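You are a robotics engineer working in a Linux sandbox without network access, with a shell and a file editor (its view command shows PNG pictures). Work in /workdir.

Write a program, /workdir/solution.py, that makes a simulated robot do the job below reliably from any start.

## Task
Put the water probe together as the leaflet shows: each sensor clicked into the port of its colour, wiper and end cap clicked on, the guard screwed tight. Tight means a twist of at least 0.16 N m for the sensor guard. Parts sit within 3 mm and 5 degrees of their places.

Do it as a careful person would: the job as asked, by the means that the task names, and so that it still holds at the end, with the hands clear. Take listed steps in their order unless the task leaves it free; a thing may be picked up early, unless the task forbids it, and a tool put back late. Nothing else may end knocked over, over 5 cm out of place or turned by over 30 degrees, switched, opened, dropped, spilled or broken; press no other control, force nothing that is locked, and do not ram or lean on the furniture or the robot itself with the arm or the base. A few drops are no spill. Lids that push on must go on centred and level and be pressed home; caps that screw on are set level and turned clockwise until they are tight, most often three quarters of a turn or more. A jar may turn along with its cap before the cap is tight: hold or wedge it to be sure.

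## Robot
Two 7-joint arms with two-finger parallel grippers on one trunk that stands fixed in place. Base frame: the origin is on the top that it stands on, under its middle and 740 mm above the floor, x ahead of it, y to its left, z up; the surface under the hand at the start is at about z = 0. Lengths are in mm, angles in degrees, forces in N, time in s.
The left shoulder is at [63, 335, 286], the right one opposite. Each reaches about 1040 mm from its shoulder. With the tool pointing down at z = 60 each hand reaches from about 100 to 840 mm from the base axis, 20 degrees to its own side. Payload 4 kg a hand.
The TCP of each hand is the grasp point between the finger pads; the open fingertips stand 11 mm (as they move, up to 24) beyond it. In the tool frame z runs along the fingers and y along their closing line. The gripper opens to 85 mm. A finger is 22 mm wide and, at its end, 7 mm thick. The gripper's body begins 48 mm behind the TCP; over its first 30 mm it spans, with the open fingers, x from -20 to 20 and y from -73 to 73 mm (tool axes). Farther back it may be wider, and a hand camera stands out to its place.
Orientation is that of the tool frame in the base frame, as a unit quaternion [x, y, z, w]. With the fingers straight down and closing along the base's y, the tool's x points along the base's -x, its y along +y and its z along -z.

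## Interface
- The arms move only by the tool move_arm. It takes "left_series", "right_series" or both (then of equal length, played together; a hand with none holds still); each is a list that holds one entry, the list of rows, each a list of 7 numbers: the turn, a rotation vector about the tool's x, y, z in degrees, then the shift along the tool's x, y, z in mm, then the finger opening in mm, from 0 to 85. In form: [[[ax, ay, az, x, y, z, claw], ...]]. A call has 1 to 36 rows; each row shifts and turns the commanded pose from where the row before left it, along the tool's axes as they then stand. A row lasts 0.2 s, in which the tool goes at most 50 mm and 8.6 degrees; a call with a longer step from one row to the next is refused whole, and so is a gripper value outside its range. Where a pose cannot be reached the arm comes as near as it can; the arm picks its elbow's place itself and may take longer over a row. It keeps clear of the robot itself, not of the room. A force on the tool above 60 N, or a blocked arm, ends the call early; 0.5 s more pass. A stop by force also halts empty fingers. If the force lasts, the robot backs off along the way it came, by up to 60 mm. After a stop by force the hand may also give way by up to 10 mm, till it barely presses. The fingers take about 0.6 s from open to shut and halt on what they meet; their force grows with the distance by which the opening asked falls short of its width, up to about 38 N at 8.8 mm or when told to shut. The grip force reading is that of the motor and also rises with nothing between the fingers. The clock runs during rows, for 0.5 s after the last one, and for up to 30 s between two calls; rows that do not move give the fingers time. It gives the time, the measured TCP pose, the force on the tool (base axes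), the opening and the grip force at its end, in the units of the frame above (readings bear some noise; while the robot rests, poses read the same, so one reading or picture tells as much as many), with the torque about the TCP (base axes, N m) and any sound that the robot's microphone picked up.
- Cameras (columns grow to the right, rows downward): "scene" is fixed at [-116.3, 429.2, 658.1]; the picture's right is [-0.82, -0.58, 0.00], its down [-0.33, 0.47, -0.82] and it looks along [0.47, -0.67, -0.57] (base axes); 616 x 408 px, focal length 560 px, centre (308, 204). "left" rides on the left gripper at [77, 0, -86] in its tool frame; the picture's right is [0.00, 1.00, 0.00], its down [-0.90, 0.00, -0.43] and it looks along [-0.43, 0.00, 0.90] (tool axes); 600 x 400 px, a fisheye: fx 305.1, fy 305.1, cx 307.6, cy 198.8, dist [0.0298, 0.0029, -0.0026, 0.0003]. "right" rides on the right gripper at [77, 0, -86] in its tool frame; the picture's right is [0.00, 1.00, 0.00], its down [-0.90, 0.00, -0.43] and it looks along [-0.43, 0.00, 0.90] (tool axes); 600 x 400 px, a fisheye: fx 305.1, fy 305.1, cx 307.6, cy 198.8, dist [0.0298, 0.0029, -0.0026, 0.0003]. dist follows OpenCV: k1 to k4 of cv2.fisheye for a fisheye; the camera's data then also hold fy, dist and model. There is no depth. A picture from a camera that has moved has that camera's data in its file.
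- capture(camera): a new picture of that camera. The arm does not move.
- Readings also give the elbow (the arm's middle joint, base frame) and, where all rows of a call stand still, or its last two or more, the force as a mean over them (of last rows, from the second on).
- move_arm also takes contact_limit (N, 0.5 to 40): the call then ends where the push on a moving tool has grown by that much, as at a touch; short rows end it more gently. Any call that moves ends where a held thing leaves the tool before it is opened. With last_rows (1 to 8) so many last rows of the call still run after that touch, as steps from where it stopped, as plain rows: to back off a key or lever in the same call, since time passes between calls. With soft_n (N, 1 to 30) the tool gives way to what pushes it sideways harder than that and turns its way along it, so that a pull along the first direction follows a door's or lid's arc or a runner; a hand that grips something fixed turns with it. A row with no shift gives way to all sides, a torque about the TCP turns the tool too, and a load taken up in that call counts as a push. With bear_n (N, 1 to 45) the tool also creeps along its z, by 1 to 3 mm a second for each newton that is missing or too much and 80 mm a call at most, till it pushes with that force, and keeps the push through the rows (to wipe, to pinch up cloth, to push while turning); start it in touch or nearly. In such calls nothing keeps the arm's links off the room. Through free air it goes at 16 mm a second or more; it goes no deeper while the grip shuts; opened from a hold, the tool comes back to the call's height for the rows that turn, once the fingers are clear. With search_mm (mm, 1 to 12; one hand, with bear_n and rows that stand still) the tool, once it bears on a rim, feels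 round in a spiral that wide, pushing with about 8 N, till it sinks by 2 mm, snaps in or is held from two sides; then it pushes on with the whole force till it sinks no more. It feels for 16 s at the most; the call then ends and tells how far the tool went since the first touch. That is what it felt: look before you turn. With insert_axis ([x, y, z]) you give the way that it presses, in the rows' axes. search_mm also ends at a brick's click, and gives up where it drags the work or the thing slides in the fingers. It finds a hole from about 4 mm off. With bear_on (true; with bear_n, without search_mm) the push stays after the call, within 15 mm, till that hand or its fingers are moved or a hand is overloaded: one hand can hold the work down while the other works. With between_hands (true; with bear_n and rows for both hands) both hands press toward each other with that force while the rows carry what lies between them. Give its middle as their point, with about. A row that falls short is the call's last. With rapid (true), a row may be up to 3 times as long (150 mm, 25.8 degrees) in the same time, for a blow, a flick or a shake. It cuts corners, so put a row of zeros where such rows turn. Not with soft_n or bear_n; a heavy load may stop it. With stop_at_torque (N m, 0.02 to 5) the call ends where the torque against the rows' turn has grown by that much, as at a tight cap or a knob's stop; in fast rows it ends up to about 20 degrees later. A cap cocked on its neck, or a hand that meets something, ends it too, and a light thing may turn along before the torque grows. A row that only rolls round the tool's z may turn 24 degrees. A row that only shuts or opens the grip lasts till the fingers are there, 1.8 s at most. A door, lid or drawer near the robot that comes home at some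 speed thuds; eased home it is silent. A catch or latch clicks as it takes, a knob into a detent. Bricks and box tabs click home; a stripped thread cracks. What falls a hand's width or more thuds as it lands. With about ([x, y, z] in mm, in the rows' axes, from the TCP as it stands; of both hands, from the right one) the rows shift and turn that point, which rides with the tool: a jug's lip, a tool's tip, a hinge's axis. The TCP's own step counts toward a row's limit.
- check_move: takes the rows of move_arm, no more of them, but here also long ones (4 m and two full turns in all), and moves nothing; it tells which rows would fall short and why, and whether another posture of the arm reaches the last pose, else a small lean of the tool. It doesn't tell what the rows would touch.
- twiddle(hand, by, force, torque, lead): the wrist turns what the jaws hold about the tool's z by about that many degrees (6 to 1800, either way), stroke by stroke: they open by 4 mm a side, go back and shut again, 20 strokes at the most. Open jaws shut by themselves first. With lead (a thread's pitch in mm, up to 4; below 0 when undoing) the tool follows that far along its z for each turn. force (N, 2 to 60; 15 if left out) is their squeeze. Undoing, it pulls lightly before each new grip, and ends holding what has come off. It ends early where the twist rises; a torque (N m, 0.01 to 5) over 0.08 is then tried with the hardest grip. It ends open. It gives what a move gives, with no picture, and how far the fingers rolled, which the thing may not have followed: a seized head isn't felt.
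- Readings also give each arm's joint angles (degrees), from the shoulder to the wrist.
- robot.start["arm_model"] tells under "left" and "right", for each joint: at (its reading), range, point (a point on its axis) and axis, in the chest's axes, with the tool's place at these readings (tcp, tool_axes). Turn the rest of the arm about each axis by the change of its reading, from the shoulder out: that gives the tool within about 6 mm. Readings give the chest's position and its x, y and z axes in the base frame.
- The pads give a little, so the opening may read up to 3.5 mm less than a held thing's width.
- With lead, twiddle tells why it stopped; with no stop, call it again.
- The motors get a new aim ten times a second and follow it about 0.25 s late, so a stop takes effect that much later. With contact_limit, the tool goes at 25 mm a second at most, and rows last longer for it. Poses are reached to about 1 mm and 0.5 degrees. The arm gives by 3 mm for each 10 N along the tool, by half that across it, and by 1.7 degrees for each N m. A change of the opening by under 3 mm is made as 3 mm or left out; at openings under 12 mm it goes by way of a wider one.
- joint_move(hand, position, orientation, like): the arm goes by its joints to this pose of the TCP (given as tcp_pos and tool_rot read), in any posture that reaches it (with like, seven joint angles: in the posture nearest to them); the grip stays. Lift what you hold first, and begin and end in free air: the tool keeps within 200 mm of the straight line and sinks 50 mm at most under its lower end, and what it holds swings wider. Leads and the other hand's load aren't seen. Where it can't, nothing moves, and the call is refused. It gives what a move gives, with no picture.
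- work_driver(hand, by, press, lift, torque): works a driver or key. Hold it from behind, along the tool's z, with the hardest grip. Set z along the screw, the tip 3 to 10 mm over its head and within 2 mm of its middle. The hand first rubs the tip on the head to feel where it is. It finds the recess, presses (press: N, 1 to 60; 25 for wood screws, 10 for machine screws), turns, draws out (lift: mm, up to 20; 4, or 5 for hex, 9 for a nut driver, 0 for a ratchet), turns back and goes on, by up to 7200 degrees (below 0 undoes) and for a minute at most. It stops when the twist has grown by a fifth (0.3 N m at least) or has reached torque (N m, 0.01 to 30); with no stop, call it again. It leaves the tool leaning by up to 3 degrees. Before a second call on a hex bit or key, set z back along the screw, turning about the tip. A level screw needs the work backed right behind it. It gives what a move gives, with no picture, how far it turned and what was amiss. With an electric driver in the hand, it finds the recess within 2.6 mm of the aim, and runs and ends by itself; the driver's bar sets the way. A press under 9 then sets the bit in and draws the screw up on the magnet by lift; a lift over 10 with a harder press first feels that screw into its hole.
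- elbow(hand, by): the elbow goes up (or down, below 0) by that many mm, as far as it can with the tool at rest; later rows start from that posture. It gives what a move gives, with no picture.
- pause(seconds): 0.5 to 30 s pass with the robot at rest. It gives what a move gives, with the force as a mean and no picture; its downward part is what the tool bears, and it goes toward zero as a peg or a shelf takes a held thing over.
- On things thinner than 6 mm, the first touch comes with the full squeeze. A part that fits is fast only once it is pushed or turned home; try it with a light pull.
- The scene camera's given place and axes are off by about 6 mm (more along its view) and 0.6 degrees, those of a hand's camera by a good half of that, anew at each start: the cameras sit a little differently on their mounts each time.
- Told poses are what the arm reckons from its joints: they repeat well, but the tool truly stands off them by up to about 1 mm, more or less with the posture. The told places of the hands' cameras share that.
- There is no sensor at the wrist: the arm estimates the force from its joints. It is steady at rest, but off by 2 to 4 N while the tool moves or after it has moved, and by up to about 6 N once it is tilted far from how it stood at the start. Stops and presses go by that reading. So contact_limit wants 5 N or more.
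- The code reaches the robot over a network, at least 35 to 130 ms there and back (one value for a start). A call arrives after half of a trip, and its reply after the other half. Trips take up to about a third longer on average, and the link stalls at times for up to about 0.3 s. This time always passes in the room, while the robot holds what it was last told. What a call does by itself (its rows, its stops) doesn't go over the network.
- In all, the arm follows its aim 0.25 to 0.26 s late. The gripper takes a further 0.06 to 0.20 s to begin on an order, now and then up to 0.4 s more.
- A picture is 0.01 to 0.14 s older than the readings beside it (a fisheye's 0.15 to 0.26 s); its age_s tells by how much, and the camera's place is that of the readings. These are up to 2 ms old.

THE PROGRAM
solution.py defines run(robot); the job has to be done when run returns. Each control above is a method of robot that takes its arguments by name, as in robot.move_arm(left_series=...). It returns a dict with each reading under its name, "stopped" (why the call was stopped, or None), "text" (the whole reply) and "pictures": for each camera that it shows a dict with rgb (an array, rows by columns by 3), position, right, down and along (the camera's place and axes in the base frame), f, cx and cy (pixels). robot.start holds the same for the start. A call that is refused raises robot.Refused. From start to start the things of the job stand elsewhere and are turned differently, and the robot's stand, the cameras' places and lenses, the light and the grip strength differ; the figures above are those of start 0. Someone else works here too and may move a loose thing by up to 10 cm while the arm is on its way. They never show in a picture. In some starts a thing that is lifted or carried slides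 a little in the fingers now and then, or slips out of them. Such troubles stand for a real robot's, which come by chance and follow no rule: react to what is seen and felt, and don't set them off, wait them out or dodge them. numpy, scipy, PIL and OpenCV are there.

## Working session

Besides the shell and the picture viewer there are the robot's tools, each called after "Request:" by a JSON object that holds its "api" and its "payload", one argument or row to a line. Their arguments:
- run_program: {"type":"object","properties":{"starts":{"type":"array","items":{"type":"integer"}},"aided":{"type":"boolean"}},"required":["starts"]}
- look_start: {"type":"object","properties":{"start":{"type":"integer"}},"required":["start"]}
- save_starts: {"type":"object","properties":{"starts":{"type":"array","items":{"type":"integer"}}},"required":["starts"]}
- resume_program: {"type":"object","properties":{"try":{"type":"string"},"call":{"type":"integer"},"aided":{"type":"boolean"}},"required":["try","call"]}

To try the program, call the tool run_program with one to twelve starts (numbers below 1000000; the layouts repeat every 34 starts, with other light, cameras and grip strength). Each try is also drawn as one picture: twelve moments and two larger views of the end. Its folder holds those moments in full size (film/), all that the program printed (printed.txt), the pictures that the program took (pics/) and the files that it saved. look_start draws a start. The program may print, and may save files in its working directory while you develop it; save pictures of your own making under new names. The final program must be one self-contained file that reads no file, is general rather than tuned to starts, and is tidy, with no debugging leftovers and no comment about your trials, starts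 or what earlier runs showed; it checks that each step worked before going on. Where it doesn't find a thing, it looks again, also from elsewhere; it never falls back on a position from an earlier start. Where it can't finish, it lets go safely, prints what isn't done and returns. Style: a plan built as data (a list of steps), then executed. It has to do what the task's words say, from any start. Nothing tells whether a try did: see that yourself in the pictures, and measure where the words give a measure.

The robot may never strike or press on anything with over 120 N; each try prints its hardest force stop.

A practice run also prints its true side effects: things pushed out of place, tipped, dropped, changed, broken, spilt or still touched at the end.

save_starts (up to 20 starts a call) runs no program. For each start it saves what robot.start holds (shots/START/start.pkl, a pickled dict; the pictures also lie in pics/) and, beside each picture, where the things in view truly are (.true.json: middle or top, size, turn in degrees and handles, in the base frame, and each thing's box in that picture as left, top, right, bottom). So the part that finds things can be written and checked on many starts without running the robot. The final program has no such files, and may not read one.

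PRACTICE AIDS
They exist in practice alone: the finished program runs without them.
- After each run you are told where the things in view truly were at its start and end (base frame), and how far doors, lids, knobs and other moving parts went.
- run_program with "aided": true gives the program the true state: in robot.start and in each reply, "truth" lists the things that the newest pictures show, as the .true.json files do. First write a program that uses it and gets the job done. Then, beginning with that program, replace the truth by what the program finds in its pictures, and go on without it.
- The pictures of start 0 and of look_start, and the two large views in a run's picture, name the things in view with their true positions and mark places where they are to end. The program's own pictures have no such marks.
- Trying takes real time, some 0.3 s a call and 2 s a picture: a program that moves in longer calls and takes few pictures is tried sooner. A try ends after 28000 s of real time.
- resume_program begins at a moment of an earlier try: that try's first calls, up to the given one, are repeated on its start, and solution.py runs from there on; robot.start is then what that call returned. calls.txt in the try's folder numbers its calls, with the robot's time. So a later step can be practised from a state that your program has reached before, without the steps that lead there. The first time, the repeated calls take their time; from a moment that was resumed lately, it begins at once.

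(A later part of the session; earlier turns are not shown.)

```bash
cd /workdir && grep -n -B8 -E "SETBACK.*(left the tool|not in the fingers)" runs/046_start47/log.txt | cut -c1-260 | head -90; cat dev/trace.py | head -70
```

```text
264-  #176 350s r move_  p[209.4 236.8  78.1] z[0.0, -0.0, -1.0] F[-3.7  0.2  2.1] w12.0 g36.4 q[ 90  52  29  74 -25  61 -68]   
265-  #177 351s r move_  p[208.4 236.5 122.4] z[0.01, -0.0, -1.0] F[0.7 0.2 1.4] w12.0 g36.5 q[ 90  49  30  71 -24  66 -69]   
266-  #178 352s r joint  p[218.4 217.9 182.9] z[0.01, -0.0, -1.0] F[-0.3  1.6  1.3] w12.0 g36.8 q[ 90  43  32  70 -22  72 -75] dq 0  
267-  #179 353s r joint  p[224.3 208.7 187.3] z[0.01, -0.0, -1.0] F[-0.2  1.   2.1] w12.0 g37.2 q[ 90  42  33  72 -22  72 -76] dq 1  
268-  #180 354s r move_  p[224.3 208.5 186.5] z[0.01, -0.0, -1.0] F[-0.7  1.8  2.4] w20.0 g0.2 q[ 90  42  33  72 -22  72 -76]   
269-  #181 356s r move_  p[224.3 208.5 186.4] z[0.01, -0.0, -1.0] F[-0.4  2.   2.3] w20.0 g0.1 q[ 90  42  33  72 -22  72 -76]   
270-  #182 357s r move_  p[224.3 208.5 186.4] z[0.01, -0.0, -1.0] F[-0.5  2.   2.5] w0.0 g29.2 q[ 90  42  33  72 -22  72 -76]   
271->> FORCED DROP yellow sensor [224.3 208.5 186.4] TRUE [-31.0, 67.0, 6.0] tilt 90 yaw 55.0 [cpu 72]
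272:>> SETBACK the part is not in the fingers [cpu 72]
--
421-  #267 564s l move_  p[-55.6  84.8  21.9] z[0.71, -0.5, -0.49] F[2.3 2.4 0.1] w12.0 g36.8 q[  19  -77 -127  121   -8   37 -116]   
422-  #268 565s l move_  p[-55.5  85.   67.2] z[0.71, -0.5, -0.5] F[ 3.   1.5 -0.6] w12.0 g36.8 q[  20  -71 -123  124   -4   40 -114]   
423-  #269 567s l joint  p[  0.7 108.5  99.3] z[0.64, -0.34, -0.69] F[2.7 0.2 0. ] w12.0 g36.4 q[  17  -57 -112  136  -14   33 -104] dq 0  
424-  #270 568s l joint  p[ 67.5 120.4 144.5] z[0.56, -0.1, -0.82] F[ 2.2  1.4 -1.2] w12.0 g36.2 q[  4 -39 -99 139  -7  37 -87] dq 1  
425-  #271 570s l move_  p[ 67.3 120.3 144.4] z[0.56, -0.09, -0.82] F[ 2.1  1.1 -0.8] w20.0 g0.1 q[   4  -39 -100  139   -6   38  -87]   
426-  #272 571s l move_  p[ 67.3 120.3 144.4] z[0.56, -0.09, -0.82] F[ 2.3  0.9 -0.7] w20.0 g0.1 q[   4  -39 -100  139   -6   38  -87]   
427-  #273 572s l move_  p[ 67.3 120.3 144.4] z[0.56, -0.09, -0.82] F[ 2.1  1.1 -0.7] w0.0 g28.7 q[   4  -39 -100  139   -6   38  -87]   
428->> FORCED DROP yellow sensor [ 67.3 120.3 144.4] TRUE [21.0, 132.0, 6.0] tilt 90 yaw 75.0 [cpu 146]
429:>> SETBACK the part is not in the fingers [cpu 146]
--
656-  view 98 (call 414)
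657->> fit181 rest guard s=0.68 c[279.9 228.2  37.2] tilt 90.2 head 178.5 foot moved [-0.7  0.  -0. ] err [-0.1  0.2  0.2] T90/-91 v[98]
658-  #415 890s r move_ {'contact_limit': 6} p[219.3 224.1  65.5] z[0.65, 0.14, -0.75] F[-0.7  2.1  4.3] w82.4 g0.1 q[  94   51   -2   93 -118  -50   32]   
659-  view 99 (call 416)
660->> fit182 rest guard s=0.59 c[279.9 228.   37.1] tilt 90.2 head 178.5 foot moved [ 0.1 -0.1 -0. ] err [-0.1  0.   0.1] T90/-91 v[99]
661-  #417 892s r move_ {'contact_limit': 6} p[233.1 226.8  48. ] z[0.65, 0.15, -0.75] F[-0.9  2.7  3.1] w82.4 g0.0 q[  93   53   -1   93 -116  -48   30]   
662-  #418 894s r move_  p[232.6 227.4  48.6] z[0.65, 0.15, -0.75] F[-1.   3.1  4.4] w57.6 g36.7 q[  92   53   -1   93 -116  -48   31]   
663-  #419 895s r move_  p[233.1 226.6  90.1] z[0.64, 0.15, -0.75] F[-0.5  2.8  2.3] w2.4 g0.0 q[  92   48   -2   93 -119  -50   36]  stopped in row 4 (right hand): the held thing left the tool; the commanded pose is now the measured one 
664:>> SETBACK the part is not in the fingers [cpu 209]
--
718->> fit201 rest guard s=0.53 c[278.2 238.3  37. ] tilt 90.0 head 179.5 foot moved [ 0.5 -0.3 -0.1] err [ 0.2  0.3 -0. ] T90/90 v[108]
719-  #450 956s r move_ {'contact_limit': 6} p[227.4 225.6  65.7] z[0.5, 0.35, -0.79] F[-0.6  2.9  4.1] w82.4 g0.1 q[  96   45   11  107 -104  -23   14]   
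720-  view 109 (call 451)
721->> fit202 rest guard s=0.52 c[278.  238.6  37.1] tilt 90.1 head 179.3 foot moved [-0.2  0.2  0.2] err [0.  0.6 0.1] T90/90 v[109]
722-  #452 957s r move_ {'contact_limit': 6} p[237.5 233.6  49.4] z[0.51, 0.34, -0.79] F[-3.   2.6  2.7] w82.4 g0.0 q[  95   48   12  105 -102  -22   11]   
723-  #453 959s r move_  p[237.2 234.   49.9] z[0.51, 0.35, -0.79] F[-1.9  3.   3. ] w57.6 g36.5 q[  96   48   13  105 -101  -22    9]   
724-  #454 961s r move_  p[237.4 234.4  95.4] z[0.51, 0.35, -0.79] F[-1.   4.2  2.8] w57.6 g36.6 q[  92   42    7  104 -109  -27   21]   
725-  #455 963s r joint  p[229.3 214.  135.5] z[0.17, 0.54, -0.83] F[0.2 2.6 5.3] w0.0 g14.8 q[  68   31   -8  114 -102   -4    3] dq 3 stopped (right hand): the held thing left the tool; the commanded pose is now the measured one 
726:>> SETBACK the right arm was stopped: stopped (right hand): the held thing left the tool; the commanded pose is now the measured one [cpu 221]
--
896-  view 136 (call 557)
897->> fit266 rest guard s=0.50 c[260.7 271.4  56. ] tilt 0.1 head -86.6 foot moved [ 0.6 -0.6 -0. ] err [ 1.7  0.4 -0. ] T0/56 v[136]
898-  #558 1182s r move_ {'contact_limit': 6} p[261.1 271.6 124.3] z[0.0, 0.0, -1.0] F[-0.3  1.3  0.8] w82.4 g0.1 q[68 54 -9 56  8 71 34]   
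899-  view 137 (call 559)
900->> fit267 rest guard s=0.50 c[259.7 271.7  56. ] tilt 0.1 head -114.7 foot moved [-1.   0.4 -0. ] err [ 0.7  0.7 -0. ] T0/56 v[137]
901-  #560 1184s r move_ {'contact_limit': 6} p[259.9 272.  102.2] z[0.0, 0.0, -1.0] F[0.4 1.5 1.4] w82.4 g0.1 q[68 55 -9 57  8 68 34]   
902-  #561 1186s r move_  p[259.6 272.1 102.2] z[0.01, 0.01, -1.0] F[-0.6  2.4  2.8] w57.2 g36.8 q[68 55 -9 58  8 67 34]   
903-  #562 1187s r move_  p[260.  271.6 148. ] z[0.01, 0.01, -1.0] F[-0.6  1.9  1.7] w38.8 g2.5 q[68 52 -9 55  8 73 34]  stopped in row 4 (right hand): the held thing left the tool; the commanded pose is now the measured one 
904:>> SETBACK the part is not in the fingers [cpu 247]
import time, pickle, os
from PIL import Image
np.set_printoptions(precision=1, suppress=True, linewidth=200)
KNOWN = ('taken','mean','time_s','chest','stopped','text','pictures','truth','tcp_pos','tool_rot','_force','wrist_torque','gripper_width','joint angles','elbow','joints allow','arm_model')
NCALL = [0]
def trace(arm, control, arguments, reply):
    NCALL[0] += 1
    if control in ('capture','check_move'): return
    extra = {k: v for k, v in reply.items() if not any(n in k for n in KNOWN)}
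    opts = {k: v for k, v in arguments.items() if k not in ('hand','position','orientation','like','left_series','right_series')}
    dq = '' if 'like' not in arguments else 'dq %.0f' % np.abs(arm.posture - arguments['like']).max()
    log(f"  #{NCALL[0]} {reply['time_s']:.0f}s {arm.side[0]} {control[:5]} {opts or ''} p{arm.read('tcp_pos')} z{np.round(arm.tool[:3,2],2).tolist()} F{arm.read('force')} w{arm.read('gripper_width')} g{arm.read('grip_force')} q{arm.posture.round().astype(int)} {dq} {reply['stopped'] or ''} {extra or ''}")
def tr(r, *names):
    return [(t['name'][:8], t['centre'], t['yaw'], t['tilt']) for t in r.get('truth', []) if any(n in t['name'] for n in names)]

def log(*a):
    with open('log.txt', 'a') as f: print(*a, file=f)

NVIEW=[0]; LAST={'truth':{}}
def note(*a):
    log('>>',*[round(float(x),2) if isinstance(x,(float,np.floating)) else x for x in a],f'[cpu {time.process_time():.0f}]')
def trace_view(view):
    NVIEW[0]+=1; view.number=NVIEW[0]; arm=view.arm
    p=dict(view.picture); p['rgb']=cv2.imencode('.png',p['rgb'])[1]
    pickle.dump((p,arm.state.get('truth'),{k:v for k,v in arm.state.items() if k not in ('pictures','truth','arm_model','text')},arm.side,arm.mount if arm.calibrated else None),open(f'v{NVIEW[0]:03d}.pkl','wb'))
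    for t in arm.state.get('truth') or []: LAST['truth'][t['name']]=t
    log(f'  view {NVIEW[0]} (call {NCALL[0]})')
def true_of(arm,part):
    T=[t for t in arm.state.get('truth') or [] if (part.name if part else 'probe body') in t['name']]
    return f"TRUE {T[0]['centre']} tilt {T[0]['tilt']} yaw {T[0]['yaw']}" if T else ''
NFIT=[0]
def note_fit(kind,part,before,after,support,shape,views):
    c=carry(after,part.length/2*EZ) if part else after[:3,3]; a=after[:3,2]
    T=LAST['truth'].get([n for n in LAST['truth'] if (part.name if part else 'probe body') in n][0]) if any((part.name if part else 'probe body') in n for n in LAST['truth']) else None
    err=f"err {c-T['centre']-(0,0,0 if part else 37.5)} T{T['tilt']}/{T['yaw']:.0f}" if T else ''
    NFIT[0]+=1
    with open('fits.pkl','ab') as f: pickle.dump((NFIT[0],kind,part.name if part else None,before,after,support,[getattr(v,'number',0) for v in views],(shape.cylinders,shape.colours)),f)
    log(f">> fit{NFIT[0]} {kind} {part.name if part else ''} s={support:.2f} c{c} tilt {np.degrees(np.arccos(np.clip(a[2],-1,1))):.1f} head {np.degrees(np.arctan2(*((a[1],a[0]) if part else (after[1,0],after[0,0])))):.1f} foot moved {after[:3,3]-before[:3,3]} {err} v{[getattr(v,'number',0) for v in views]}")
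def angle_between(a, b):
    return float(np.degrees(np.arccos(np.clip(unit(a) @ unit(b), -1, 1))))
```

```bash
cd /workdir && cat src/70_grasp.py; diff src_v2/70_grasp.py src/70_grasp.py | head -80
```

```text
# ---------------------------------------------------------------- choosing a grip

STANDOFF = 55.0
AWKWARD = 110.0     # the cost above which a grip is a poor one


def grip_frame(part, lean, inset, offset):
    """The tool in the part's frame. It leans by lean from the part's axis, and the part's hold
    lies inset from the fingertips and offset from the middle of the pads."""
    rot = turn(EY, lean) @ DOWN
    return frame(rot, part.hold * EZ - rot @ (offset, 0, fingertip(part.width) - inset))


def grip_cost(part, grip):
    """How poor a grip is, by the length and depth of the line on which the pads meet the part."""
    heights = np.hstack([np.arange(low + 0.25, high, 0.5) for low, high, radius, _ in part.profile
                         if abs(radius - part.width / 2) < 0.5])
    x, _, z = carry(inverse(grip), heights[:, None] * EZ).T
    inside = np.minimum(PAD_WIDTH / 2 - np.abs(x), fingertip(part.width) - z)
    inside = inside[(inside > 0) & (z > fingertip(part.width) - 36)]
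    if len(inside) < 12 or inside.max() < 3.4:
        return np.inf
    return max(18 - len(inside) / 2, 0) * 1.5 + max(7 - inside.max(), 0) * 3


def rolled(place, degrees):
    return place @ frame(turn(EZ, degrees))


def way_in(tool):
    """Tool frames from the standoff to the grip."""
    return [shifted(tool, -distance * tool[:3, 2]) for distance in (STANDOFF, 30, 15, 6, 0)]


def hover_height(part):
    """How high over its place a part is clear of all that is on the probe."""
    return {GUARD: 95, CAP: 28}.get(part, 80)


def way_down(part, tool):
    """Tool frames from above a part's place to where the fingers let it go."""
    return [shifted(tool, share * hover_height(part) * EZ) for share in (1, 0.6, 0.3, 0.1, 0)]


def tightness(room, ways, balls, least):
    """For each way of the tool, a cost for passing things closely; infinite under the least gap of the fingertips."""
    ways, costs, tips = np.array(ways), np.zeros(len(ways)), balls[:, 3] < 6
    for group, frames, needed, wanted, weight in ((balls[tips], slice(-1, None), least, 0, 0),
                                                  (balls[~tips], slice(None), 5, 25, 1),
                                                  (balls[tips], slice(None), least, 5, 3)):
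        live = np.isfinite(costs)
        if live.any():
            gaps = room.gap_at(ways[live, frames].reshape(-1, 4, 4), group).reshape(live.sum(), -1).min(axis=1)
            costs[live] += np.where(gaps >= needed, weight * np.maximum(wanted - gaps, 0), np.inf)
    return costs


def cheapest(arm, room, ways, costs, near=None):
    """The cost, posture and index of the best of these ways for one arm."""
    best = (np.inf, None, None)
    for i in np.argsort(costs):
        if costs[i] >= best[0]:
            break
        cost, posture = arm.best_posture([ways[i][0], ways[i][-1]], room, near)
        if cost + costs[i] < best[0]:
            best = (cost + costs[i], posture, i)
    return best


def cheapest_arm(arms, room, ways, costs):
    """The arm, the posture and the index of the best of these ways."""
    offers = [(*cheapest(arm, room, ways, costs), arm) for arm in arms]
    cost, posture, index, arm = min(offers, key=lambda offer: offer[0])
    if cost == np.inf:
        raise Setback("no hand can get there")
    return arm, posture, index


def pick_ways(part, place, grip, opening, room):
    rolls = np.arange(0, 360, 10.0) if upright(place) else np.add.outer((0, 180), np.arange(-36, 37, 12)).ravel()
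    ways = [way_in(rolled(place, roll) @ grip) for roll in rolls]
    costs = tightness(room, ways, hand_balls(opening), 0.8)
    if not upright(place):
        costs += np.abs((rolls + 90) % 180 - 90) / 2
    return ways, np.where([way[0][2, 2] < -0.2 for way in ways], costs, np.inf)


def place_ways(part, goal, grip, room, gap):
    ways = [way_down(part, rolled(goal, roll) @ grip) for roll in np.arange(0, 360, 15.0)]
    return ways, tightness(room, ways, hand_balls(part.width + 5), gap)


def repeat_costs(ways, tried):
    """For each way, a cost if it ends in much the same grip as one that was tried before."""
    tools, costs = np.array(ways)[:, -1], np.zeros(len(ways))
    for tool in tried:
        alike = np.abs(tools[:, :3, 1] @ tool[:3, 1]) * (tools[:, :3, 2] @ tool[:3, 2]) > 0.96
        costs += 80 * (alike & (np.linalg.norm(tools[:, :3, 3] - tool[:3, 3], axis=1) < 16))
    return costs


def lean_cost(place, lean):
    """A grip is better the less it leans, and with the camera on the side of the part's foot."""
    if upright(place):
        return abs(lean) / 2 + (lean > 0) * lean / 2
    return abs(abs(lean) - 45) / 3 + (lean > 0) * 25


@dataclass
class Grip:
    cost: float = np.inf
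    part: Part = None       # with the chosen hold as its first
    opening: float = None
    arm: Arm = None
    way: list = None


def choose_grip(bench, part, place, goal):
    """The best grip that also sets the part at goal, or None. Other holds and less open fingers are a second choice."""
    best = Grip()
    for penalty, slack in ((0, 14 if part.width < 30 else 24), (25, 8)):
        for index, hold in enumerate(part.holds):
            taken = replace(part, holds=(hold,))
            if best.cost > AWKWARD:
                draft = Grip(penalty + 25 * bool(index), taken, taken.width + slack)
                best = better_grip(bench, best, draft, place, goal)
    note("grip cost", best.cost)  # DEV
    return best if best.arm else None


def better_grip(bench, best, draft, place, goal):
    """The best of all grips with the hold and the opening of a draft, if it is better than best."""
    part, room, gap = draft.part, bench.room(draft.part), 2.0 if upright(goal) else 0.5
    leans = (0, 12, 24, 36, 48) if upright(place) else (30, 40, 50, 60, 70, 80, 90, 100)
    for lean in sorted({side * lean for lean in leans for side in (1, -1)}, key=lambda lean: lean_cost(place, lean)):
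        grips = [grip_frame(part, lean, inset, offset) for inset in (4, 6, 10, 15) for offset in (0, -4, 4, -7, 7)]
        options = []
        for grip in sorted(grips, key=lambda grip: grip_cost(part, grip)):
            cost = draft.cost + lean_cost(place, lean) + grip_cost(part, grip)
            if cost >= min([best.cost - 15] + [option[0] for option in options]):
                break
            ways, costs = pick_ways(part, place, grip, draft.opening, room)
            picks = ways, costs + repeat_costs(ways, bench.tried)
            if np.isfinite(picks[1]).any():
                places = place_ways(part, goal, grip, room, gap)
                typical = sum(np.sort(costs)[len(costs) // 12] for costs in (picks[1], places[1]))
                options.append((cost + min(typical, picks[1].min() + places[1].min() + 20), cost, picks, places))
        for _, cost, picks, places in sorted(options, key=lambda option: option[0])[:2]:
            for arm in bench.arms:
                pick_cost, posture, index = cheapest(arm, room, *picks)
                if cost + pick_cost < best.cost:
                    total = cost + pick_cost + cheapest(arm, room, *places, near=posture)[0]
                    if total < best.cost:
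                        best = replace(draft, cost=total, arm=arm, way=picks[0][index])
    return best
```

```bash
cd /workdir && cat dev/build.sh && bash dev/build.sh && wc -l solution.py && cat src/75_bench.py
```

```text
#!/bin/bash
cd /workdir; cat src/00_head.py dev/trace.py src/[1-9]*.py > solution.py; python -m pyflakes solution.py 2>/dev/null; python -c "import ast;ast.parse(open('solution.py').read())"
2073 solution.py
# ---------------------------------------------------------------- the bench

NEAR_SPOTS = [(-20, y) for y in (-310, -130, 130, 310)]
FAR_SPOTS = [(x, y) for y in (-480, -220, 0, 220, 480) for x in (-140, 40)]
SHOWN = 0.37        # the least support of an outline that is really there
CLEAR = 0.45        # the support beyond which no better place is looked for


def in_rack(part, place):
    return bool(part.plug) and upright(place) and abs(place[2, 3] + PLUG - RACK_TOP) < 1


class Bench:
    """What is known of the things on the table, and the looking that keeps it up to date."""

    def __init__(self, robot):
        self.robot = robot
        self.state = dict(robot.start, clicked=False)
        self.arms = [Arm(robot, side, self.state) for side in ("left", "right")]
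        self.arms[0].other, self.arms[1].other = self.arms[::-1]
        self.site = None        # the board's frame as first seen
        self.board = None
        self.probe = None       # the frame of the probe's top
        self.ports = {"centre": np.zeros(3)}
        self.places = {}        # the frames of the loose parts
        self.fitted = []        # the parts that are fast on the probe
        self.origin = None      # the frame at which the held part was picked up
        self.holes = []         # the frames at which parts stood in the rack
        self.tried = []         # the tool frames of the grips that were tried
        self.pushed = []        # the points to which parts were to be pushed

    def home(self, part):
        return self.probe @ frame(pos=self.ports[part.port] + part.seat * EZ)

    def stand(self, part):
        """Where a part is let go on the probe."""
        return shifted(self.home(part), THREAD_START * (part == GUARD) * EZ)

    def on_probe(self, part):
        """Whether a part stands loose at its place on the probe."""
        return part in self.places and np.linalg.norm((self.places[part] - self.stand(part))[:3, 3]) < 20

    def fasten(self, part):
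        del self.places[part]
        self.fitted.append(part)

    def assembly(self, bars=True):
        """The probe with what is fast on it."""
        solids = Solids()
        for low, high, radius, colour in PROBE_PROFILE:
            solids.add_rod(*carry(self.probe, [low * EZ, high * EZ]), radius, colour)
        for name, port in self.ports.items():
            solids.add_rod(*carry(self.probe, [port, port + 0.2 * EZ]), 4.2, "black")
            if name != "centre":
                solids.add_rod(*carry(self.probe, [port, port + 0.1 * EZ]), 7.5, "any")
        return sum((part.solids(self.home(part), bars) for part in self.fitted), solids)

    def ground(self):
        """The table and the board."""
        solids = table()
        solids.add_box(self.board, (*-np.array(BOARD_HALF), 0), (*BOARD_HALF, BOARD_TOP))
        return solids

    def fixtures(self):
        """The board's rack, holder and nest."""
        solids = Solids()
        solids.add_box(self.board, (-88, 46, 0), (-62, 209, RACK_TOP))
        solids.add_box(self.board, (-28, 187, 0), (-2, 213, RACK_TOP))
        solids.add_rod(self.probe[:3, 3] * (1, 1, 0), self.probe[:3, 3] * (1, 1, 0) + 21 * EZ, 36)
        return solids

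    def bounds(self):
        """The limits of the work space: the leaflet and the wall behind it, and both sides."""
        solids, site = Solids(), frame(pos=self.site[:3, 3])
        solids.add_box(site @ frame(turn(EY, 15), (116, 0, 0)), (0, -420, 0), (200, 420, 302))
        solids.add_box(site, (275, -2000, 0), (600, 2000, 2000))
        solids.add_box(site, (-300, -1100, 0), (600, -680, 2000))
        solids.add_box(site, (-300, 630, 0), (600, 1500, 130))
        return solids

    def loose(self, without=None):
        return sum((part.solids(place) for part, place in self.places.items() if part != without), Solids())

    def things(self, without=None):
        """All that stands on the ground, but for the moving part of the robot."""
        return self.arms[0].base() + self.bounds() + self.fixtures() + self.assembly() + self.loose(without)

    def room(self, without=None):
        return self.ground() + self.things(without)

    def park(self, arm):
        """Bring an arm to its rest, raised and off to its own side."""
        side = np.sign(arm.kin.shoulder[1])
        spot = (200, side * np.clip(side * self.site[1, 3] + 540, 320, 600), 400)
        ways = [[frame(turn(EZ, yaw) @ DOWN, spot)] for yaw in range(0, 360, 30)]
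        if np.linalg.norm(arm.tool[:3, 3] - spot) > 20:
            room = self.room()
            _, posture, _ = cheapest(arm, room, ways, tightness(room, ways, hand_balls(85), 20))
            arm.travel(posture, room)
            arm.rest = arm.posture

    def go(self, arm, posture, room):
        self.park(arm.other)
        arm.travel(posture, room)

    def look(self, arms, target, directions, distance, unlike=()):
        """A view of target along one of the directions, turned away from the views in unlike."""
        aim = turn(EZ, np.arange(0, 360, 30.0)) @ turn(EX, -8.0)
        cameras = np.array([axis_frame(target - distance * way, way) @ frame(rot) for way in directions for rot in aim])
        ways, room = (cameras @ inverse(CAMERA))[:, None], self.room()
        costs = tightness(room, ways, hand_balls(85), 15) + 30
        for view in unlike:
            same_right, same_along = (cameras[:, :3, k] @ view.camera[:3, k] for k in (0, 2))
            costs += (10 * same_right + 30 * same_along ** 4) / len(unlike)
        arm, posture, _ = cheapest_arm(arms, room, ways, costs)
        if arm.opening < 85:
            arm.set_opening(85)
        self.go(arm, posture, room)
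        return arm.capture()

    def look_twice(self, target, tilt, distance):
        """Two views of target from different sides, by the same camera."""
        directions = cone(tilt, range(0, 360, 60))
        first = self.look(self.arms, target, directions, distance)
        return [first, self.look([first.arm], target, directions, distance, [first])]

    def sweep(self, spots, arms):
        """Views from above of the spots, given from the board's middle, that can be reached."""
        views = []
        for spot in sorted(spots, key=lambda spot: abs(spot[1] + self.site[1, 3] - arms[0].tool[1, 3])):
            with suppress(Setback):
                views.append(self.look(arms, self.site[:3, 3] + (*spot, 0), [-EZ, *cone(15, (0, 90, 270))], 310))
        return views

    def scene(self):
        return View(self.arms[0].call("capture", camera="scene")["pictures"]["scene"])

    def move_board(self, views, step, yaws):
        """Find the board again; the probe goes along with it. Tells whether it was seen."""
        patch = Patch(self.site[:2, 3] - (290, 420), self.site[:2, 3] + (260, 420), BOARD_TOP / 2, step)
        yaw = np.degrees(np.arctan2(self.board[1, 0], self.board[0, 0]))
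        board, score = find_board(views, self.assembly(), patch, yaw + yaws)
        note("board", board[:3, 3], np.degrees(np.arctan2(board[1, 0], board[0, 0])), score)  # DEV
        if score > 0.5:
            self.board = board
        return score > 0.5

    def refit_probe(self, view, spread, held=Solids()):
        """Correct the probe's frame by a view. Tells whether the probe shows there."""
        shape = self.assembly(bars=False).moved(inverse(self.probe))
        blocks = self.fixtures() + self.loose() + held
        probe, support = fit(shape, self.probe, (spread, spread, 0, 0, 0, spread), [view], blocks)
        note_fit("probe", None, self.probe, probe, support, self.assembly(bars=False), [view])  # DEV
        if support > SHOWN:
            self.probe = probe
        return support > SHOWN

    def check_probe(self, arm):
        """Look at the probe; if it has gone, find it again with the board."""
        def look():
            return self.look([arm], self.probe[:3, 3] + 10 * EZ, cone(28, range(0, 360, 60)), 230)

        if self.refit_probe(look(), 2.5):
            return
        before = self.board
        self.move_board([self.scene(), *self.sweep(NEAR_SPOTS, self.arms)], 3.0, np.arange(-30, 31, 1.0))
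        probe = self.board @ inverse(before) @ self.probe
        if np.linalg.norm((probe - self.probe)[:3, 3]) > 4:
            self.probe = probe
        self.refit_probe(look(), 5)
        raise Setback("the probe was not where it had been")

    def refit(self, part, place, views, spread):
        """The frame and the support of a part near place, for a spread about its middle."""
        middle = frame(pos=part.length / 2 * EZ)
        blocks = self.ground() + self.fixtures() + self.assembly() + self.loose(part)
        pivot, support = fit(part.solids(inverse(middle), bars=False), place @ middle, spread, views, blocks)
        note_fit("rest", part, place, pivot @ inverse(middle), support, part.solids(place, bars=False), views)  # DEV
        return pivot @ inverse(middle), support

    def rests(self, part, place):
        """The frames at which a part near place may rest on the table, the board or its rack; the nearest first."""
        solid, options = self.ground() + self.fixtures(), []
        for ground in (solid, self.ground(), table()):
            rest = part.resting(place, ground)
            balls = part.balls(rest)
            fresh = all(np.abs(rest - other).max() > 1 for other in options)
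            if fresh and (not options or solid.gap(balls[None, :, :3], balls[:, 3])[0] > -4):
                options.append(rest)
        if in_rack(part, shifted(options[0], -PLUG * EZ)):
            options.append(shifted(options[0], -PLUG * EZ))
        return sorted(options, key=lambda rest: np.abs(carry(rest - place, [0 * EZ, part.length * EZ])[:, 2]).sum())

    def refit_resting(self, part, place, views, shift):
        """The same for a part at rest. Only several views can tell what it rests on."""
        stages = [(shift, shift, 0.2, 0.3, 0.3, 0)] if upright(place) else [(0.2, shift, shift, shift, 0.3, 0)]
        if len(views) > 1 and not upright(place):
            stages.insert(0, (2, shift, shift, shift, 3, 0))
        for spread in stages:
            fits = []
            for rest in self.rests(part, place):
                if not fits or len(views) > 1 and fits[0][1] < CLEAR:
                    fits.append(self.refit(part, rest, views, spread))
            place, support = max(fits, key=lambda result: result[1])
        return place, support

    def spot(self, part, views):
        """The frame at which the views show a part, or None."""
        eyes = np.array([view.camera[:2, 3] for view in views])
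        low = np.maximum(eyes.min(axis=0) - 280, (-60, self.site[1, 3] - 620))
        high = np.minimum(eyes.max(axis=0) + 280, self.site[:2, 3] + (260, 620))
        blocks = self.arms[0].base() + self.assembly() + self.bounds()

        def best_of(guesses):
            fits = [(None, 0.0)]
            for place in (place for score, place in guesses if score > 0.25):
                points = part.balls(place)[None, :, :3]
                worth = [view.shows(points, blocks).mean() ** 2 / np.linalg.norm(view.camera[:3, 3] - place[:3, 3])
                         for view in views]
                fits.append(self.refit_resting(part, place, [views[i] for i in np.argsort(worth)[-4:]], 5))
            return max(fits, key=lambda result: result[1])

        fits = [best_of([standing_guess(part, views, blocks, low, high)])]
        if fits[0][1] < CLEAR and part != CAP:
            fits.append(best_of(lying_guesses(part, views, blocks, low, high)))
            if part == GUARD and fits[1][1] > 0:
                fits.append(best_of([(1, fits[1][0] @ frame(pos=along * EZ)) for along in (-20, 20)]))
        place, support = max(fits, key=lambda result: result[1])
        return place if support > SHOWN - 0.07 else None

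    def spot_all(self, views):
        for part in PARTS[::-1]:
            place = None if part in self.fitted or self.on_probe(part) or not views else self.spot(part, views)
            if place is not None:
                self.places[part] = place

    def look_over(self):
        """See anew where the probe and the loose parts are."""
        views = self.sweep(NEAR_SPOTS, self.arms)
        if views and not self.on_probe(GUARD):
            with suppress(Setback):
                self.check_probe(views[-1].arm)
        self.spot_all(views)

    def find_on_probe(self, part):
        """Look for a part at or just above its place on the probe. Tells whether it is there."""
        place, play = self.stand(part), 5 if part == GUARD else 1
        views = self.look_twice(carry(place, 0.6 * part.length * EZ), 30, 220)
        place, support = self.refit(part, place, views, (play, play, play, 4, 4, 0))
        self.places.pop(part, None)
        if support > SHOWN:
            self.places[part] = place
        return self.on_probe(part)

    def locate(self, part):
        """Find a loose part from close by, searching ever wider if it is not where it was."""
        lost = part not in self.places and self.origin is not None
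        if (lost or self.on_probe(part)) and self.find_on_probe(part):
            return
        for spots in (None, None, NEAR_SPOTS, None, None, FAR_SPOTS, None, None):
            views = self.sweep(spots, self.arms) if spots else []
            if not spots and part in self.places:
                views = self.look_twice(carry(self.places[part], part.length / 2 * EZ), 24, 200)
                place, support = self.refit_resting(part, self.places.pop(part), views, 4)
                if support > SHOWN:
                    self.places[part] = ribs_down(place, views) if part == GUARD else place
                    return
            place = self.spot(part, views) if views else None
            if place is not None:
                self.places[part] = place
        if not self.find_on_probe(part):
            raise Setback(f"the {part.name} is nowhere to be seen")
```

Request:
{"api": "run_program", "payload": {
  "starts": [56,67,68,69,71,72,73,74,75,76,77,78]
}}

```text
start 56: the program ran to its end; ended at 903 s after 436 calls; force stops 0; side effects: none; picture: runs/048_start56/film.png
truly, at the start (base frame, mm): blue sensor middle [212.0, 380.0, 40.0], turned -90.0 degrees; red sensor middle [212.0, 290.0, 43.0], turned -90.0 degrees; yellow sensor middle [212.0, 335.0, 44.0], turned -90.0 degrees; green sensor middle [212.0, 425.0, 44.0], turned -90.0 degrees; wiper middle [302.0, 435.0, 16.0], turned 6.0 degrees; sensor guard middle [302.0, 318.0, 37.0], turned 177.0 degrees; end cap middle [346.0, 66.0, 17.0], turned -36.0 degrees; water probe leaflet middle [483.0, 261.0, 143.0], turned -88.0 degrees; probe body middle [272.0, 230.0, 46.0], turned -90.0 degrees; grey work board middle [287.0, 230.0, 11.0], turned -90.0 degrees
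truly, at the end (base frame, mm): blue sensor middle [284.0, 243.0, 101.0], turned -15.0 degrees; red sensor middle [284.0, 218.0, 104.0], turned -90.0 degrees; yellow sensor middle [259.0, 243.0, 105.0], turned -151.0 degrees; green sensor middle [259.0, 218.0, 105.0], turned -121.0 degrees; wiper middle [272.0, 230.0, 113.0], turned 69.0 degrees; sensor guard middle [272.0, 230.0, 118.0], turned 68.0 degrees; end cap middle [272.0, 230.0, 168.0], turned -87.0 degrees
Done: find the probe and its parts.
Done: click in the red and the blue sensor.
Done: click in the green and the yellow sensor.
Done: click in the wiper.
Done: screw the guard tight.
Setback, trying to click on the end cap: the left arm was stopped: stopped (left hand): the held thing left the tool; the commanded pose is now the measured one.
Done: click on the end cap.
Done: take the hands clear.
The probe is put together.

start 67: the program ran to its end; ended at 2854 s after 1295 calls; force stops 0; side effects: none; picture: runs/048_start67/film.png
truly, at the start (base frame, mm): blue sensor middle [212.0, 280.0, 40.0], turned -90.0 degrees; red sensor middle [212.0, 190.0, 43.0], turned -90.0 degrees; yellow sensor middle [212.0, 235.0, 44.0], turned -90.0 degrees; green sensor middle [212.0, 325.0, 44.0], turned -90.0 degrees; wiper middle [295.0, 289.0, 16.0], turned 69.0 degrees; sensor guard middle [181.0, 48.0, 36.0], turned 180.0 degrees; end cap middle [360.0, 73.0, 17.0], turned -148.0 degrees; water probe leaflet middle [491.0, 106.0, 143.0], turned -91.0 degrees; probe body middle [272.0, 130.0, 46.0], turned -90.0 degrees; grey work board middle [287.0, 130.0, 11.0], turned -90.0 degrees
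truly, at the end (base frame, mm): blue sensor middle [285.0, 142.0, 101.0], turned -14.0 degrees; wiper middle [272.0, 130.0, 113.0], turned -115.0 degrees; sensor guard middle [272.0, 130.0, 118.0], turned 67.0 degrees; end cap middle [396.0, 127.0, 15.0], turned 144.0 degrees; probe body middle [272.0, 130.0, 46.0], turned -90.0 degrees; grey work board middle [287.0, 129.0, 11.0], turned -90.0 degrees; water probe leaflet middle [495.0, 106.0, 144.0], turned -91.0 degrees
Done: find the probe and its parts.
Done: click in the red and the blue sensor.
Done: click in the green and the yellow sensor.
Done: click in the wiper.
Setback, trying to screw the guard tight: the part is not in the fingers.
Done: screw the guard tight.
Setback, trying to click on the end cap: the right arm was stopped: stopped (right hand): the held thing left the tool; the commanded pose is now the measured one.
Setback, trying to click on the end cap: there is no way to grip the end cap.
Setback, trying to click on the end cap: there is no way to grip the end cap.
Setback, trying to click on the end cap: there is no way to grip the end cap.
Setback, trying to click on the end cap: there is no way to grip the end cap.
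Setback, trying to click on the end cap: there is no way to grip the end cap.
Setback, trying to click on the end cap: there is no way to grip the end cap.
Setback, trying to click on the end cap: there is no way to grip the end cap.
Not done: click on the end cap; take the hands clear.

start 68: the program ran to its end; ended at 862 s after 398 calls; force stops 0; side effects: none; picture: runs/048_start68/film.png
truly, at the start (base frame, mm): blue sensor middle [212.0, -20.0, 40.0], turned -90.0 degrees; red sensor middle [212.0, -110.0, 43.0], turned -90.0 degrees; yellow sensor middle [212.0, -65.0, 44.0], turned -90.0 degrees; green sensor middle [212.0, 25.0, 44.0], turned -90.0 degrees; wiper middle [254.0, 17.0, 16.0], turned -178.0 degrees; sensor guard middle [221.0, -260.0, 37.0], turned 149.0 degrees; end cap middle [334.0, -281.0, 17.0], turned 177.0 degrees; water probe leaflet middle [498.0, -81.0, 143.0], turned -89.0 degrees; probe body middle [272.0, -170.0, 46.0], turned -90.0 degrees; grey work board middle [287.0, -170.0, 11.0], turned -90.0 degrees
truly, at the end (base frame, mm): blue sensor middle [285.0, -157.0, 101.0], turned -92.0 degrees; red sensor middle [284.0, -182.0, 104.0], turned -77.0 degrees; yellow sensor middle [260.0, -156.0, 105.0], turned -108.0 degrees; green sensor middle [259.0, -181.0, 105.0], turned -91.0 degrees; wiper middle [272.0, -169.0, 113.0], turned 116.0 degrees; sensor guard middle [272.0, -169.0, 118.0], turned 63.0 degrees; end cap middle [272.0, -169.0, 168.0], turned 175.0 degrees
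Done: find the probe and its parts.
Done: click in the red and the blue sensor.
Done: click in the green and the yellow sensor.
Done: click in the wiper.
Done: screw the guard tight.
Done: click on the end cap.
Done: take the hands clear.
The probe is put together.

start 69: the program ran to its end; ended at 774 s after 380 calls; force stops 0; side effects: none; picture: runs/048_start69/film.png
truly, at the start (base frame, mm): blue sensor middle [212.0, 380.0, 40.0], turned -90.0 degrees; red sensor middle [212.0, 290.0, 43.0], turned -90.0 degrees; yellow sensor middle [212.0, 335.0, 44.0], turned -90.0 degrees; green sensor middle [212.0, 425.0, 44.0], turned -90.0 degrees; wiper middle [302.0, 352.0, 16.0], turned 93.0 degrees; sensor guard middle [215.0, -1.0, 37.0], turned -90.0 degrees; end cap middle [343.0, 101.0, 17.0], turned 135.0 degrees; water probe leaflet middle [493.0, 222.0, 143.0], turned -93.0 degrees; probe body middle [272.0, 230.0, 46.0], turned -90.0 degrees; grey work board middle [287.0, 230.0, 11.0], turned -90.0 degrees
truly, at the end (base frame, mm): blue sensor middle [284.0, 242.0, 101.0], turned -27.0 degrees; red sensor middle [284.0, 217.0, 104.0], turned -92.0 degrees; yellow sensor middle [259.0, 243.0, 105.0], turned -136.0 degrees; green sensor middle [259.0, 218.0, 105.0], turned 135.0 degrees; wiper middle [271.0, 230.0, 113.0], turned 78.0 degrees; sensor guard middle [271.0, 230.0, 118.0], turned 42.0 degrees; end cap middle [271.0, 230.0, 168.0], turned 89.0 degrees
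Done: find the probe and its parts.
Done: click in the red and the blue sensor.
Done: click in the green and the yellow sensor.
Done: click in the wiper.
Done: screw the guard tight.
Done: click on the end cap.
Done: take the hands clear.
The probe is put together.

start 71: the program ran to its end; ended at 821 s after 389 calls; force stops 0; side effects: none; picture: runs/048_start71/film.png
truly, at the start (base frame, mm): blue sensor middle [212.0, -20.0, 40.0], turned -90.0 degrees; red sensor middle [212.0, -110.0, 43.0], turned -90.0 degrees; yellow sensor middle [212.0, -65.0, 44.0], turned -90.0 degrees; green sensor middle [212.0, 25.0, 44.0], turned -90.0 degrees; wiper middle [182.0, 79.0, 12.0], turned 143.0 degrees; sensor guard middle [230.0, -321.0, 37.0], turned 151.0 degrees; end cap middle [376.0, -205.0, 17.0], turned -86.0 degrees; water probe leaflet middle [499.0, -164.0, 143.0], turned -91.0 degrees; probe body middle [272.0, -170.0, 46.0], turned -90.0 degrees
truly, at the end (base frame, mm): blue sensor middle [285.0, -158.0, 101.0], turned -90.0 degrees; red sensor middle [285.0, -183.0, 104.0], turned -75.0 degrees; yellow sensor middle [260.0, -158.0, 105.0], turned -105.0 degrees; green sensor middle [260.0, -183.0, 105.0], turned -105.0 degrees; wiper middle [272.0, -170.0, 113.0], turned 102.0 degrees; sensor guard middle [272.0, -170.0, 118.0], turned -90.0 degrees; end cap middle [272.0, -170.0, 168.0], turned 108.0 degrees
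Done: find the probe and its parts.
Done: click in the red and the blue sensor.
Done: click in the green and the yellow sensor.
Done: click in the wiper.
Setback, trying to screw the guard tight: the part is not in the fingers.
Done: screw the guard tight.
Done: click on the end cap.
Done: take the hands clear.
The probe is put together.

start 72: the program ran to its end; ended at 849 s after 424 calls; force stops 0; side effects: none; picture: runs/048_start72/film.png
truly, at the start (base frame, mm): blue sensor middle [212.0, 180.0, 40.0], turned -90.0 degrees; red sensor middle [212.0, 90.0, 43.0], turned -90.0 degrees; yellow sensor middle [212.0, 135.0, 44.0], turned -90.0 degrees; green sensor middle [212.0, 225.0, 44.0], turned -90.0 degrees; wiper middle [295.0, 259.0, 12.0], turned 137.0 degrees; sensor guard middle [171.0, -188.0, 35.0], turned 180.0 degrees; end cap middle [366.0, -158.0, 17.0], turned 165.0 degrees; water probe leaflet middle [502.0, -74.0, 143.0], turned -91.0 degrees; probe body middle [272.0, 30.0, 46.0], turned -90.0 degrees; grey work board middle [287.0, 30.0, 11.0], turned -90.0 degrees
truly, at the end (base frame, mm): blue sensor middle [284.0, 42.0, 101.0], turned -112.0 degrees; red sensor middle [283.0, 17.0, 104.0], turned -108.0 degrees; yellow sensor middle [259.0, 43.0, 105.0], turned -92.0 degrees; green sensor middle [258.0, 18.0, 105.0], turned -173.0 degrees; wiper middle [271.0, 30.0, 113.0], turned 56.0 degrees; sensor guard middle [271.0, 30.0, 118.0], turned -47.0 degrees; end cap middle [271.0, 30.0, 168.0], turned 133.0 degrees
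Done: find the probe and its parts.
Done: click in the red and the blue sensor.
Done: click in the green and the yellow sensor.
Done: click in the wiper.
Setback, trying to screw the guard tight: the right arm was stopped: stopped (right hand): the held thing left the tool; the commanded pose is now the measured one.
Done: screw the guard tight.
Done: click on the end cap.
Done: take the hands clear.
The probe is put together.

start 73: the program ran to its end; ended at 1023 s after 469 calls; force stops 0; side effects: none; picture: runs/048_start73/film.png
truly, at the start (base frame, mm): blue sensor middle [212.0, 380.0, 40.0], turned -90.0 degrees; red sensor middle [212.0, 290.0, 43.0], turned -90.0 degrees; yellow sensor middle [212.0, 335.0, 44.0], turned -90.0 degrees; green sensor middle [212.0, 425.0, 44.0], turned -90.0 degrees; wiper middle [305.0, 291.0, 16.0], turned 102.0 degrees; sensor guard middle [212.0, 88.0, 37.0], turned 121.0 degrees; end cap middle [358.0, 61.0, 17.0], turned 125.0 degrees; water probe leaflet middle [500.0, 180.0, 143.0], turned -92.0 degrees; probe body middle [272.0, 230.0, 46.0], turned -90.0 degrees; grey work board middle [287.0, 230.0, 11.0], turned -90.0 degrees
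truly, at the end (base frame, mm): blue sensor middle [283.0, 242.0, 101.0], turned -15.0 degrees; red sensor middle [283.0, 217.0, 104.0], turned -105.0 degrees; yellow sensor middle [258.0, 242.0, 105.0], turned -135.0 degrees; green sensor middle [258.0, 217.0, 105.0], turned 66.0 degrees; wiper middle [271.0, 230.0, 113.0], turned -35.0 degrees; sensor guard middle [271.0, 230.0, 118.0], turned -90.0 degrees; end cap middle [271.0, 230.0, 168.0], turned 80.0 degrees
Done: find the probe and its parts.
Done: click in the red and the blue sensor.
Setback, trying to click in the green and the yellow sensor: the left arm was stopped: stopped (left hand): the held thing left the tool; the commanded pose is now the measured one.
Done: click in the green and the yellow sensor.
Done: click in the wiper.
Done: screw the guard tight.
Done: click on the end cap.
Done: take the hands clear.
The probe is put together.

start 74: the program ran to its end; ended at 2244 s after 1035 calls; force stops 0; side effects: none; picture: runs/048_start74/film.png
truly, at the start (base frame, mm): blue sensor middle [212.0, 180.0, 40.0], turned -90.0 degrees; red sensor middle [212.0, 90.0, 43.0], turned -90.0 degrees; yellow sensor middle [212.0, 135.0, 44.0], turned -90.0 degrees; green sensor middle [212.0, 225.0, 44.0], turned -90.0 degrees; wiper middle [310.0, 158.0, 16.0], turned 109.0 degrees; sensor guard middle [206.0, -54.0, 37.0], turned 171.0 degrees; end cap middle [365.0, 74.0, 17.0], turned 110.0 degrees; water probe leaflet middle [498.0, 54.0, 143.0], turned -90.0 degrees; probe body middle [272.0, 30.0, 46.0], turned -90.0 degrees; grey work board middle [287.0, 30.0, 11.0], turned -90.0 degrees
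truly, at the end (base frame, mm): blue sensor middle [305.0, 52.0, 101.0], turned -97.0 degrees; red sensor middle [303.0, 27.0, 104.0], turned -111.0 degrees; yellow sensor middle [281.0, 55.0, 105.0], turned -96.0 degrees; green sensor middle [278.0, 30.0, 105.0], turned -171.0 degrees; wiper middle [292.0, 41.0, 113.0], turned 57.0 degrees; sensor guard middle [292.0, 41.0, 118.0], turned 59.0 degrees; end cap middle [403.0, 36.0, 17.0], turned 126.0 degrees; probe body middle [292.0, 41.0, 46.0], turned -97.0 degrees; grey work board middle [306.0, 39.0, 11.0], turned -96.0 degrees; water probe leaflet middle [501.0, 53.0, 144.0], turned -90.0 degrees
Done: find the probe and its parts.
Done: click in the red and the blue sensor.
Done: click in the green and the yellow sensor.
Setback, trying to click in the wiper: the right arm was stopped: stopped (right hand): the held thing left the tool; the commanded pose is now the measured one.
Setback, trying to click in the wiper: the wiper is nowhere to be seen.
Done: click in the wiper.
Done: screw the guard tight.
Setback, trying to click on the end cap: there is no way to grip the end cap.
Setback, trying to click on the end cap: there is no way to grip the end cap.
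Setback, trying to click on the end cap: there is no way to grip the end cap.
Setback, trying to click on the end cap: the end cap is shut in.
Setback, trying to click on the end cap: the end cap is shut in.
Setback, trying to click on the end cap: the end cap is shut in.
Setback, trying to click on the end cap: the end cap is shut in.
Setback, trying to click on the end cap: the end cap is shut in.
Not done: click on the end cap; take the hands clear.

start 75: the program ran to its end; ended at 818 s after 397 calls; force stops 0; side effects: none; picture: runs/048_start75/film.png
truly, at the start (base frame, mm): blue sensor middle [212.0, 280.0, 40.0], turned -90.0 degrees; red sensor middle [212.0, 190.0, 43.0], turned -90.0 degrees; yellow sensor middle [212.0, 235.0, 44.0], turned -90.0 degrees; green sensor middle [212.0, 325.0, 44.0], turned -90.0 degrees; wiper middle [321.0, 219.0, 16.0], turned -17.0 degrees; sensor guard middle [241.0, 21.0, 37.0], turned -146.0 degrees; end cap middle [357.0, 78.0, 17.0], turned -147.0 degrees; water probe leaflet middle [493.0, 170.0, 143.0], turned -89.0 degrees; probe body middle [272.0, 130.0, 46.0], turned -90.0 degrees; grey work board middle [287.0, 130.0, 11.0], turned -90.0 degrees
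truly, at the end (base frame, mm): blue sensor middle [287.0, 142.0, 101.0], turned -108.0 degrees; red sensor middle [285.0, 117.0, 104.0], turned -103.0 degrees; yellow sensor middle [262.0, 144.0, 105.0], turned 133.0 degrees; green sensor middle [260.0, 119.0, 105.0], turned 102.0 degrees; wiper middle [273.0, 130.0, 113.0], turned 83.0 degrees; sensor guard middle [273.0, 130.0, 118.0], turned 177.0 degrees; end cap middle [273.0, 130.0, 168.0], turned 119.0 degrees
Done: find the probe and its parts.
Done: click in the red and the blue sensor.
Done: click in the green and the yellow sensor.
Done: click in the wiper.
Done: screw the guard tight.
Done: click on the end cap.
Done: take the hands clear.
The probe is put together.

start 76: the program ran to its end; ended at 981 s after 481 calls; force stops 0; side effects: none; picture: runs/048_start76/film.png
truly, at the start (base frame, mm): blue sensor middle [212.0, 380.0, 40.0], turned -90.0 degrees; red sensor middle [212.0, 290.0, 43.0], turned -90.0 degrees; yellow sensor middle [212.0, 335.0, 44.0], turned -90.0 degrees; green sensor middle [212.0, 425.0, 44.0], turned -90.0 degrees; wiper middle [275.0, 302.0, 16.0], turned -159.0 degrees; sensor guard middle [254.0, 151.0, 37.0], turned -120.0 degrees; end cap middle [363.0, 101.0, 17.0], turned 5.0 degrees; water probe leaflet middle [494.0, 218.0, 143.0], turned -90.0 degrees; probe body middle [272.0, 230.0, 46.0], turned -90.0 degrees; grey work board middle [287.0, 230.0, 11.0], turned -90.0 degrees
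truly, at the end (base frame, mm): blue sensor middle [285.0, 244.0, 101.0], turned -26.0 degrees; red sensor middle [280.0, 220.0, 104.0], turned -117.0 degrees; yellow sensor middle [261.0, 249.0, 105.0], turned -146.0 degrees; green sensor middle [256.0, 225.0, 105.0], turned 123.0 degrees; wiper middle [271.0, 234.0, 113.0], turned 114.0 degrees; sensor guard middle [271.0, 234.0, 118.0], turned -58.0 degrees; end cap middle [271.0, 234.0, 168.0], turned 38.0 degrees
Done: find the probe and its parts.
Done: click in the red and the blue sensor.
Done: click in the green and the yellow sensor.
Done: click in the wiper.
Setback, trying to screw the guard tight: the part is not in the fingers.
Done: screw the guard tight.
Done: click on the end cap.
Done: take the hands clear.
The probe is put together.

start 77: the program ran to its end; ended at 793 s after 384 calls; force stops 0; side effects: none; picture: runs/048_start77/film.png
truly, at the start (base frame, mm): blue sensor middle [212.0, 280.0, 40.0], turned -90.0 degrees; red sensor middle [212.0, 190.0, 43.0], turned -90.0 degrees; yellow sensor middle [212.0, 235.0, 44.0], turned -90.0 degrees; green sensor middle [212.0, 325.0, 44.0], turned -90.0 degrees; wiper middle [260.0, 394.0, 12.0], turned -20.0 degrees; sensor guard middle [263.0, 36.0, 37.0], turned -150.0 degrees; end cap middle [325.0, 235.0, 17.0], turned 151.0 degrees; water probe leaflet middle [488.0, 114.0, 143.0], turned -91.0 degrees; probe body middle [272.0, 130.0, 46.0], turned -90.0 degrees; grey work board middle [287.0, 130.0, 11.0], turned -90.0 degrees
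truly, at the end (base frame, mm): blue sensor middle [285.0, 143.0, 101.0], turned -105.0 degrees; red sensor middle [285.0, 118.0, 104.0], turned -105.0 degrees; yellow sensor middle [260.0, 143.0, 105.0], turned -59.0 degrees; green sensor middle [260.0, 118.0, 105.0], turned 105.0 degrees; wiper middle [272.0, 130.0, 113.0], turned 86.0 degrees; sensor guard middle [272.0, 130.0, 118.0], turned 29.0 degrees; end cap middle [272.0, 130.0, 168.0], turned 151.0 degrees
Done: find the probe and its parts.
Done: click in the red and the blue sensor.
Done: click in the green and the yellow sensor.
Done: click in the wiper.
Done: screw the guard tight.
Done: click on the end cap.
Done: take the hands clear.
The probe is put together.

start 78: the program ran to its end; ended at 800 s after 383 calls; force stops 0; side effects: none; picture: runs/048_start78/film.png
truly, at the start (base frame, mm): blue sensor middle [212.0, -20.0, 40.0], turned -90.0 degrees; red sensor middle [212.0, -110.0, 43.0], turned -90.0 degrees; yellow sensor middle [212.0, -65.0, 44.0], turned -90.0 degrees; green sensor middle [212.0, 25.0, 44.0], turned -90.0 degrees; wiper middle [307.0, 75.0, 12.0], turned -13.0 degrees; sensor guard middle [260.0, -425.0, 35.0], turned -90.0 degrees; end cap middle [324.0, -258.0, 17.0], turned -81.0 degrees; water probe leaflet middle [498.0, -165.0, 143.0], turned -92.0 degrees; probe body middle [272.0, -170.0, 46.0], turned -90.0 degrees; grey work board middle [287.0, -170.0, 11.0], turned -90.0 degrees
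truly, at the end (base frame, mm): blue sensor middle [285.0, -158.0, 101.0], turned -90.0 degrees; red sensor middle [285.0, -183.0, 104.0], turned -75.0 degrees; yellow sensor middle [260.0, -158.0, 105.0], turned -104.0 degrees; green sensor middle [260.0, -183.0, 105.0], turned -105.0 degrees; wiper middle [272.0, -170.0, 113.0], turned 54.0 degrees; sensor guard middle [272.0, -170.0, 118.0], turned 45.0 degrees; end cap middle [272.0, -170.0, 168.0], turned 8.0 degrees
Done: find the probe and its parts.
Done: click in the red and the blue sensor.
Done: click in the green and the yellow sensor.
Done: click in the wiper.
Done: screw the guard tight.
Done: click on the end cap.
Done: take the hands clear.
The probe is put together.
```

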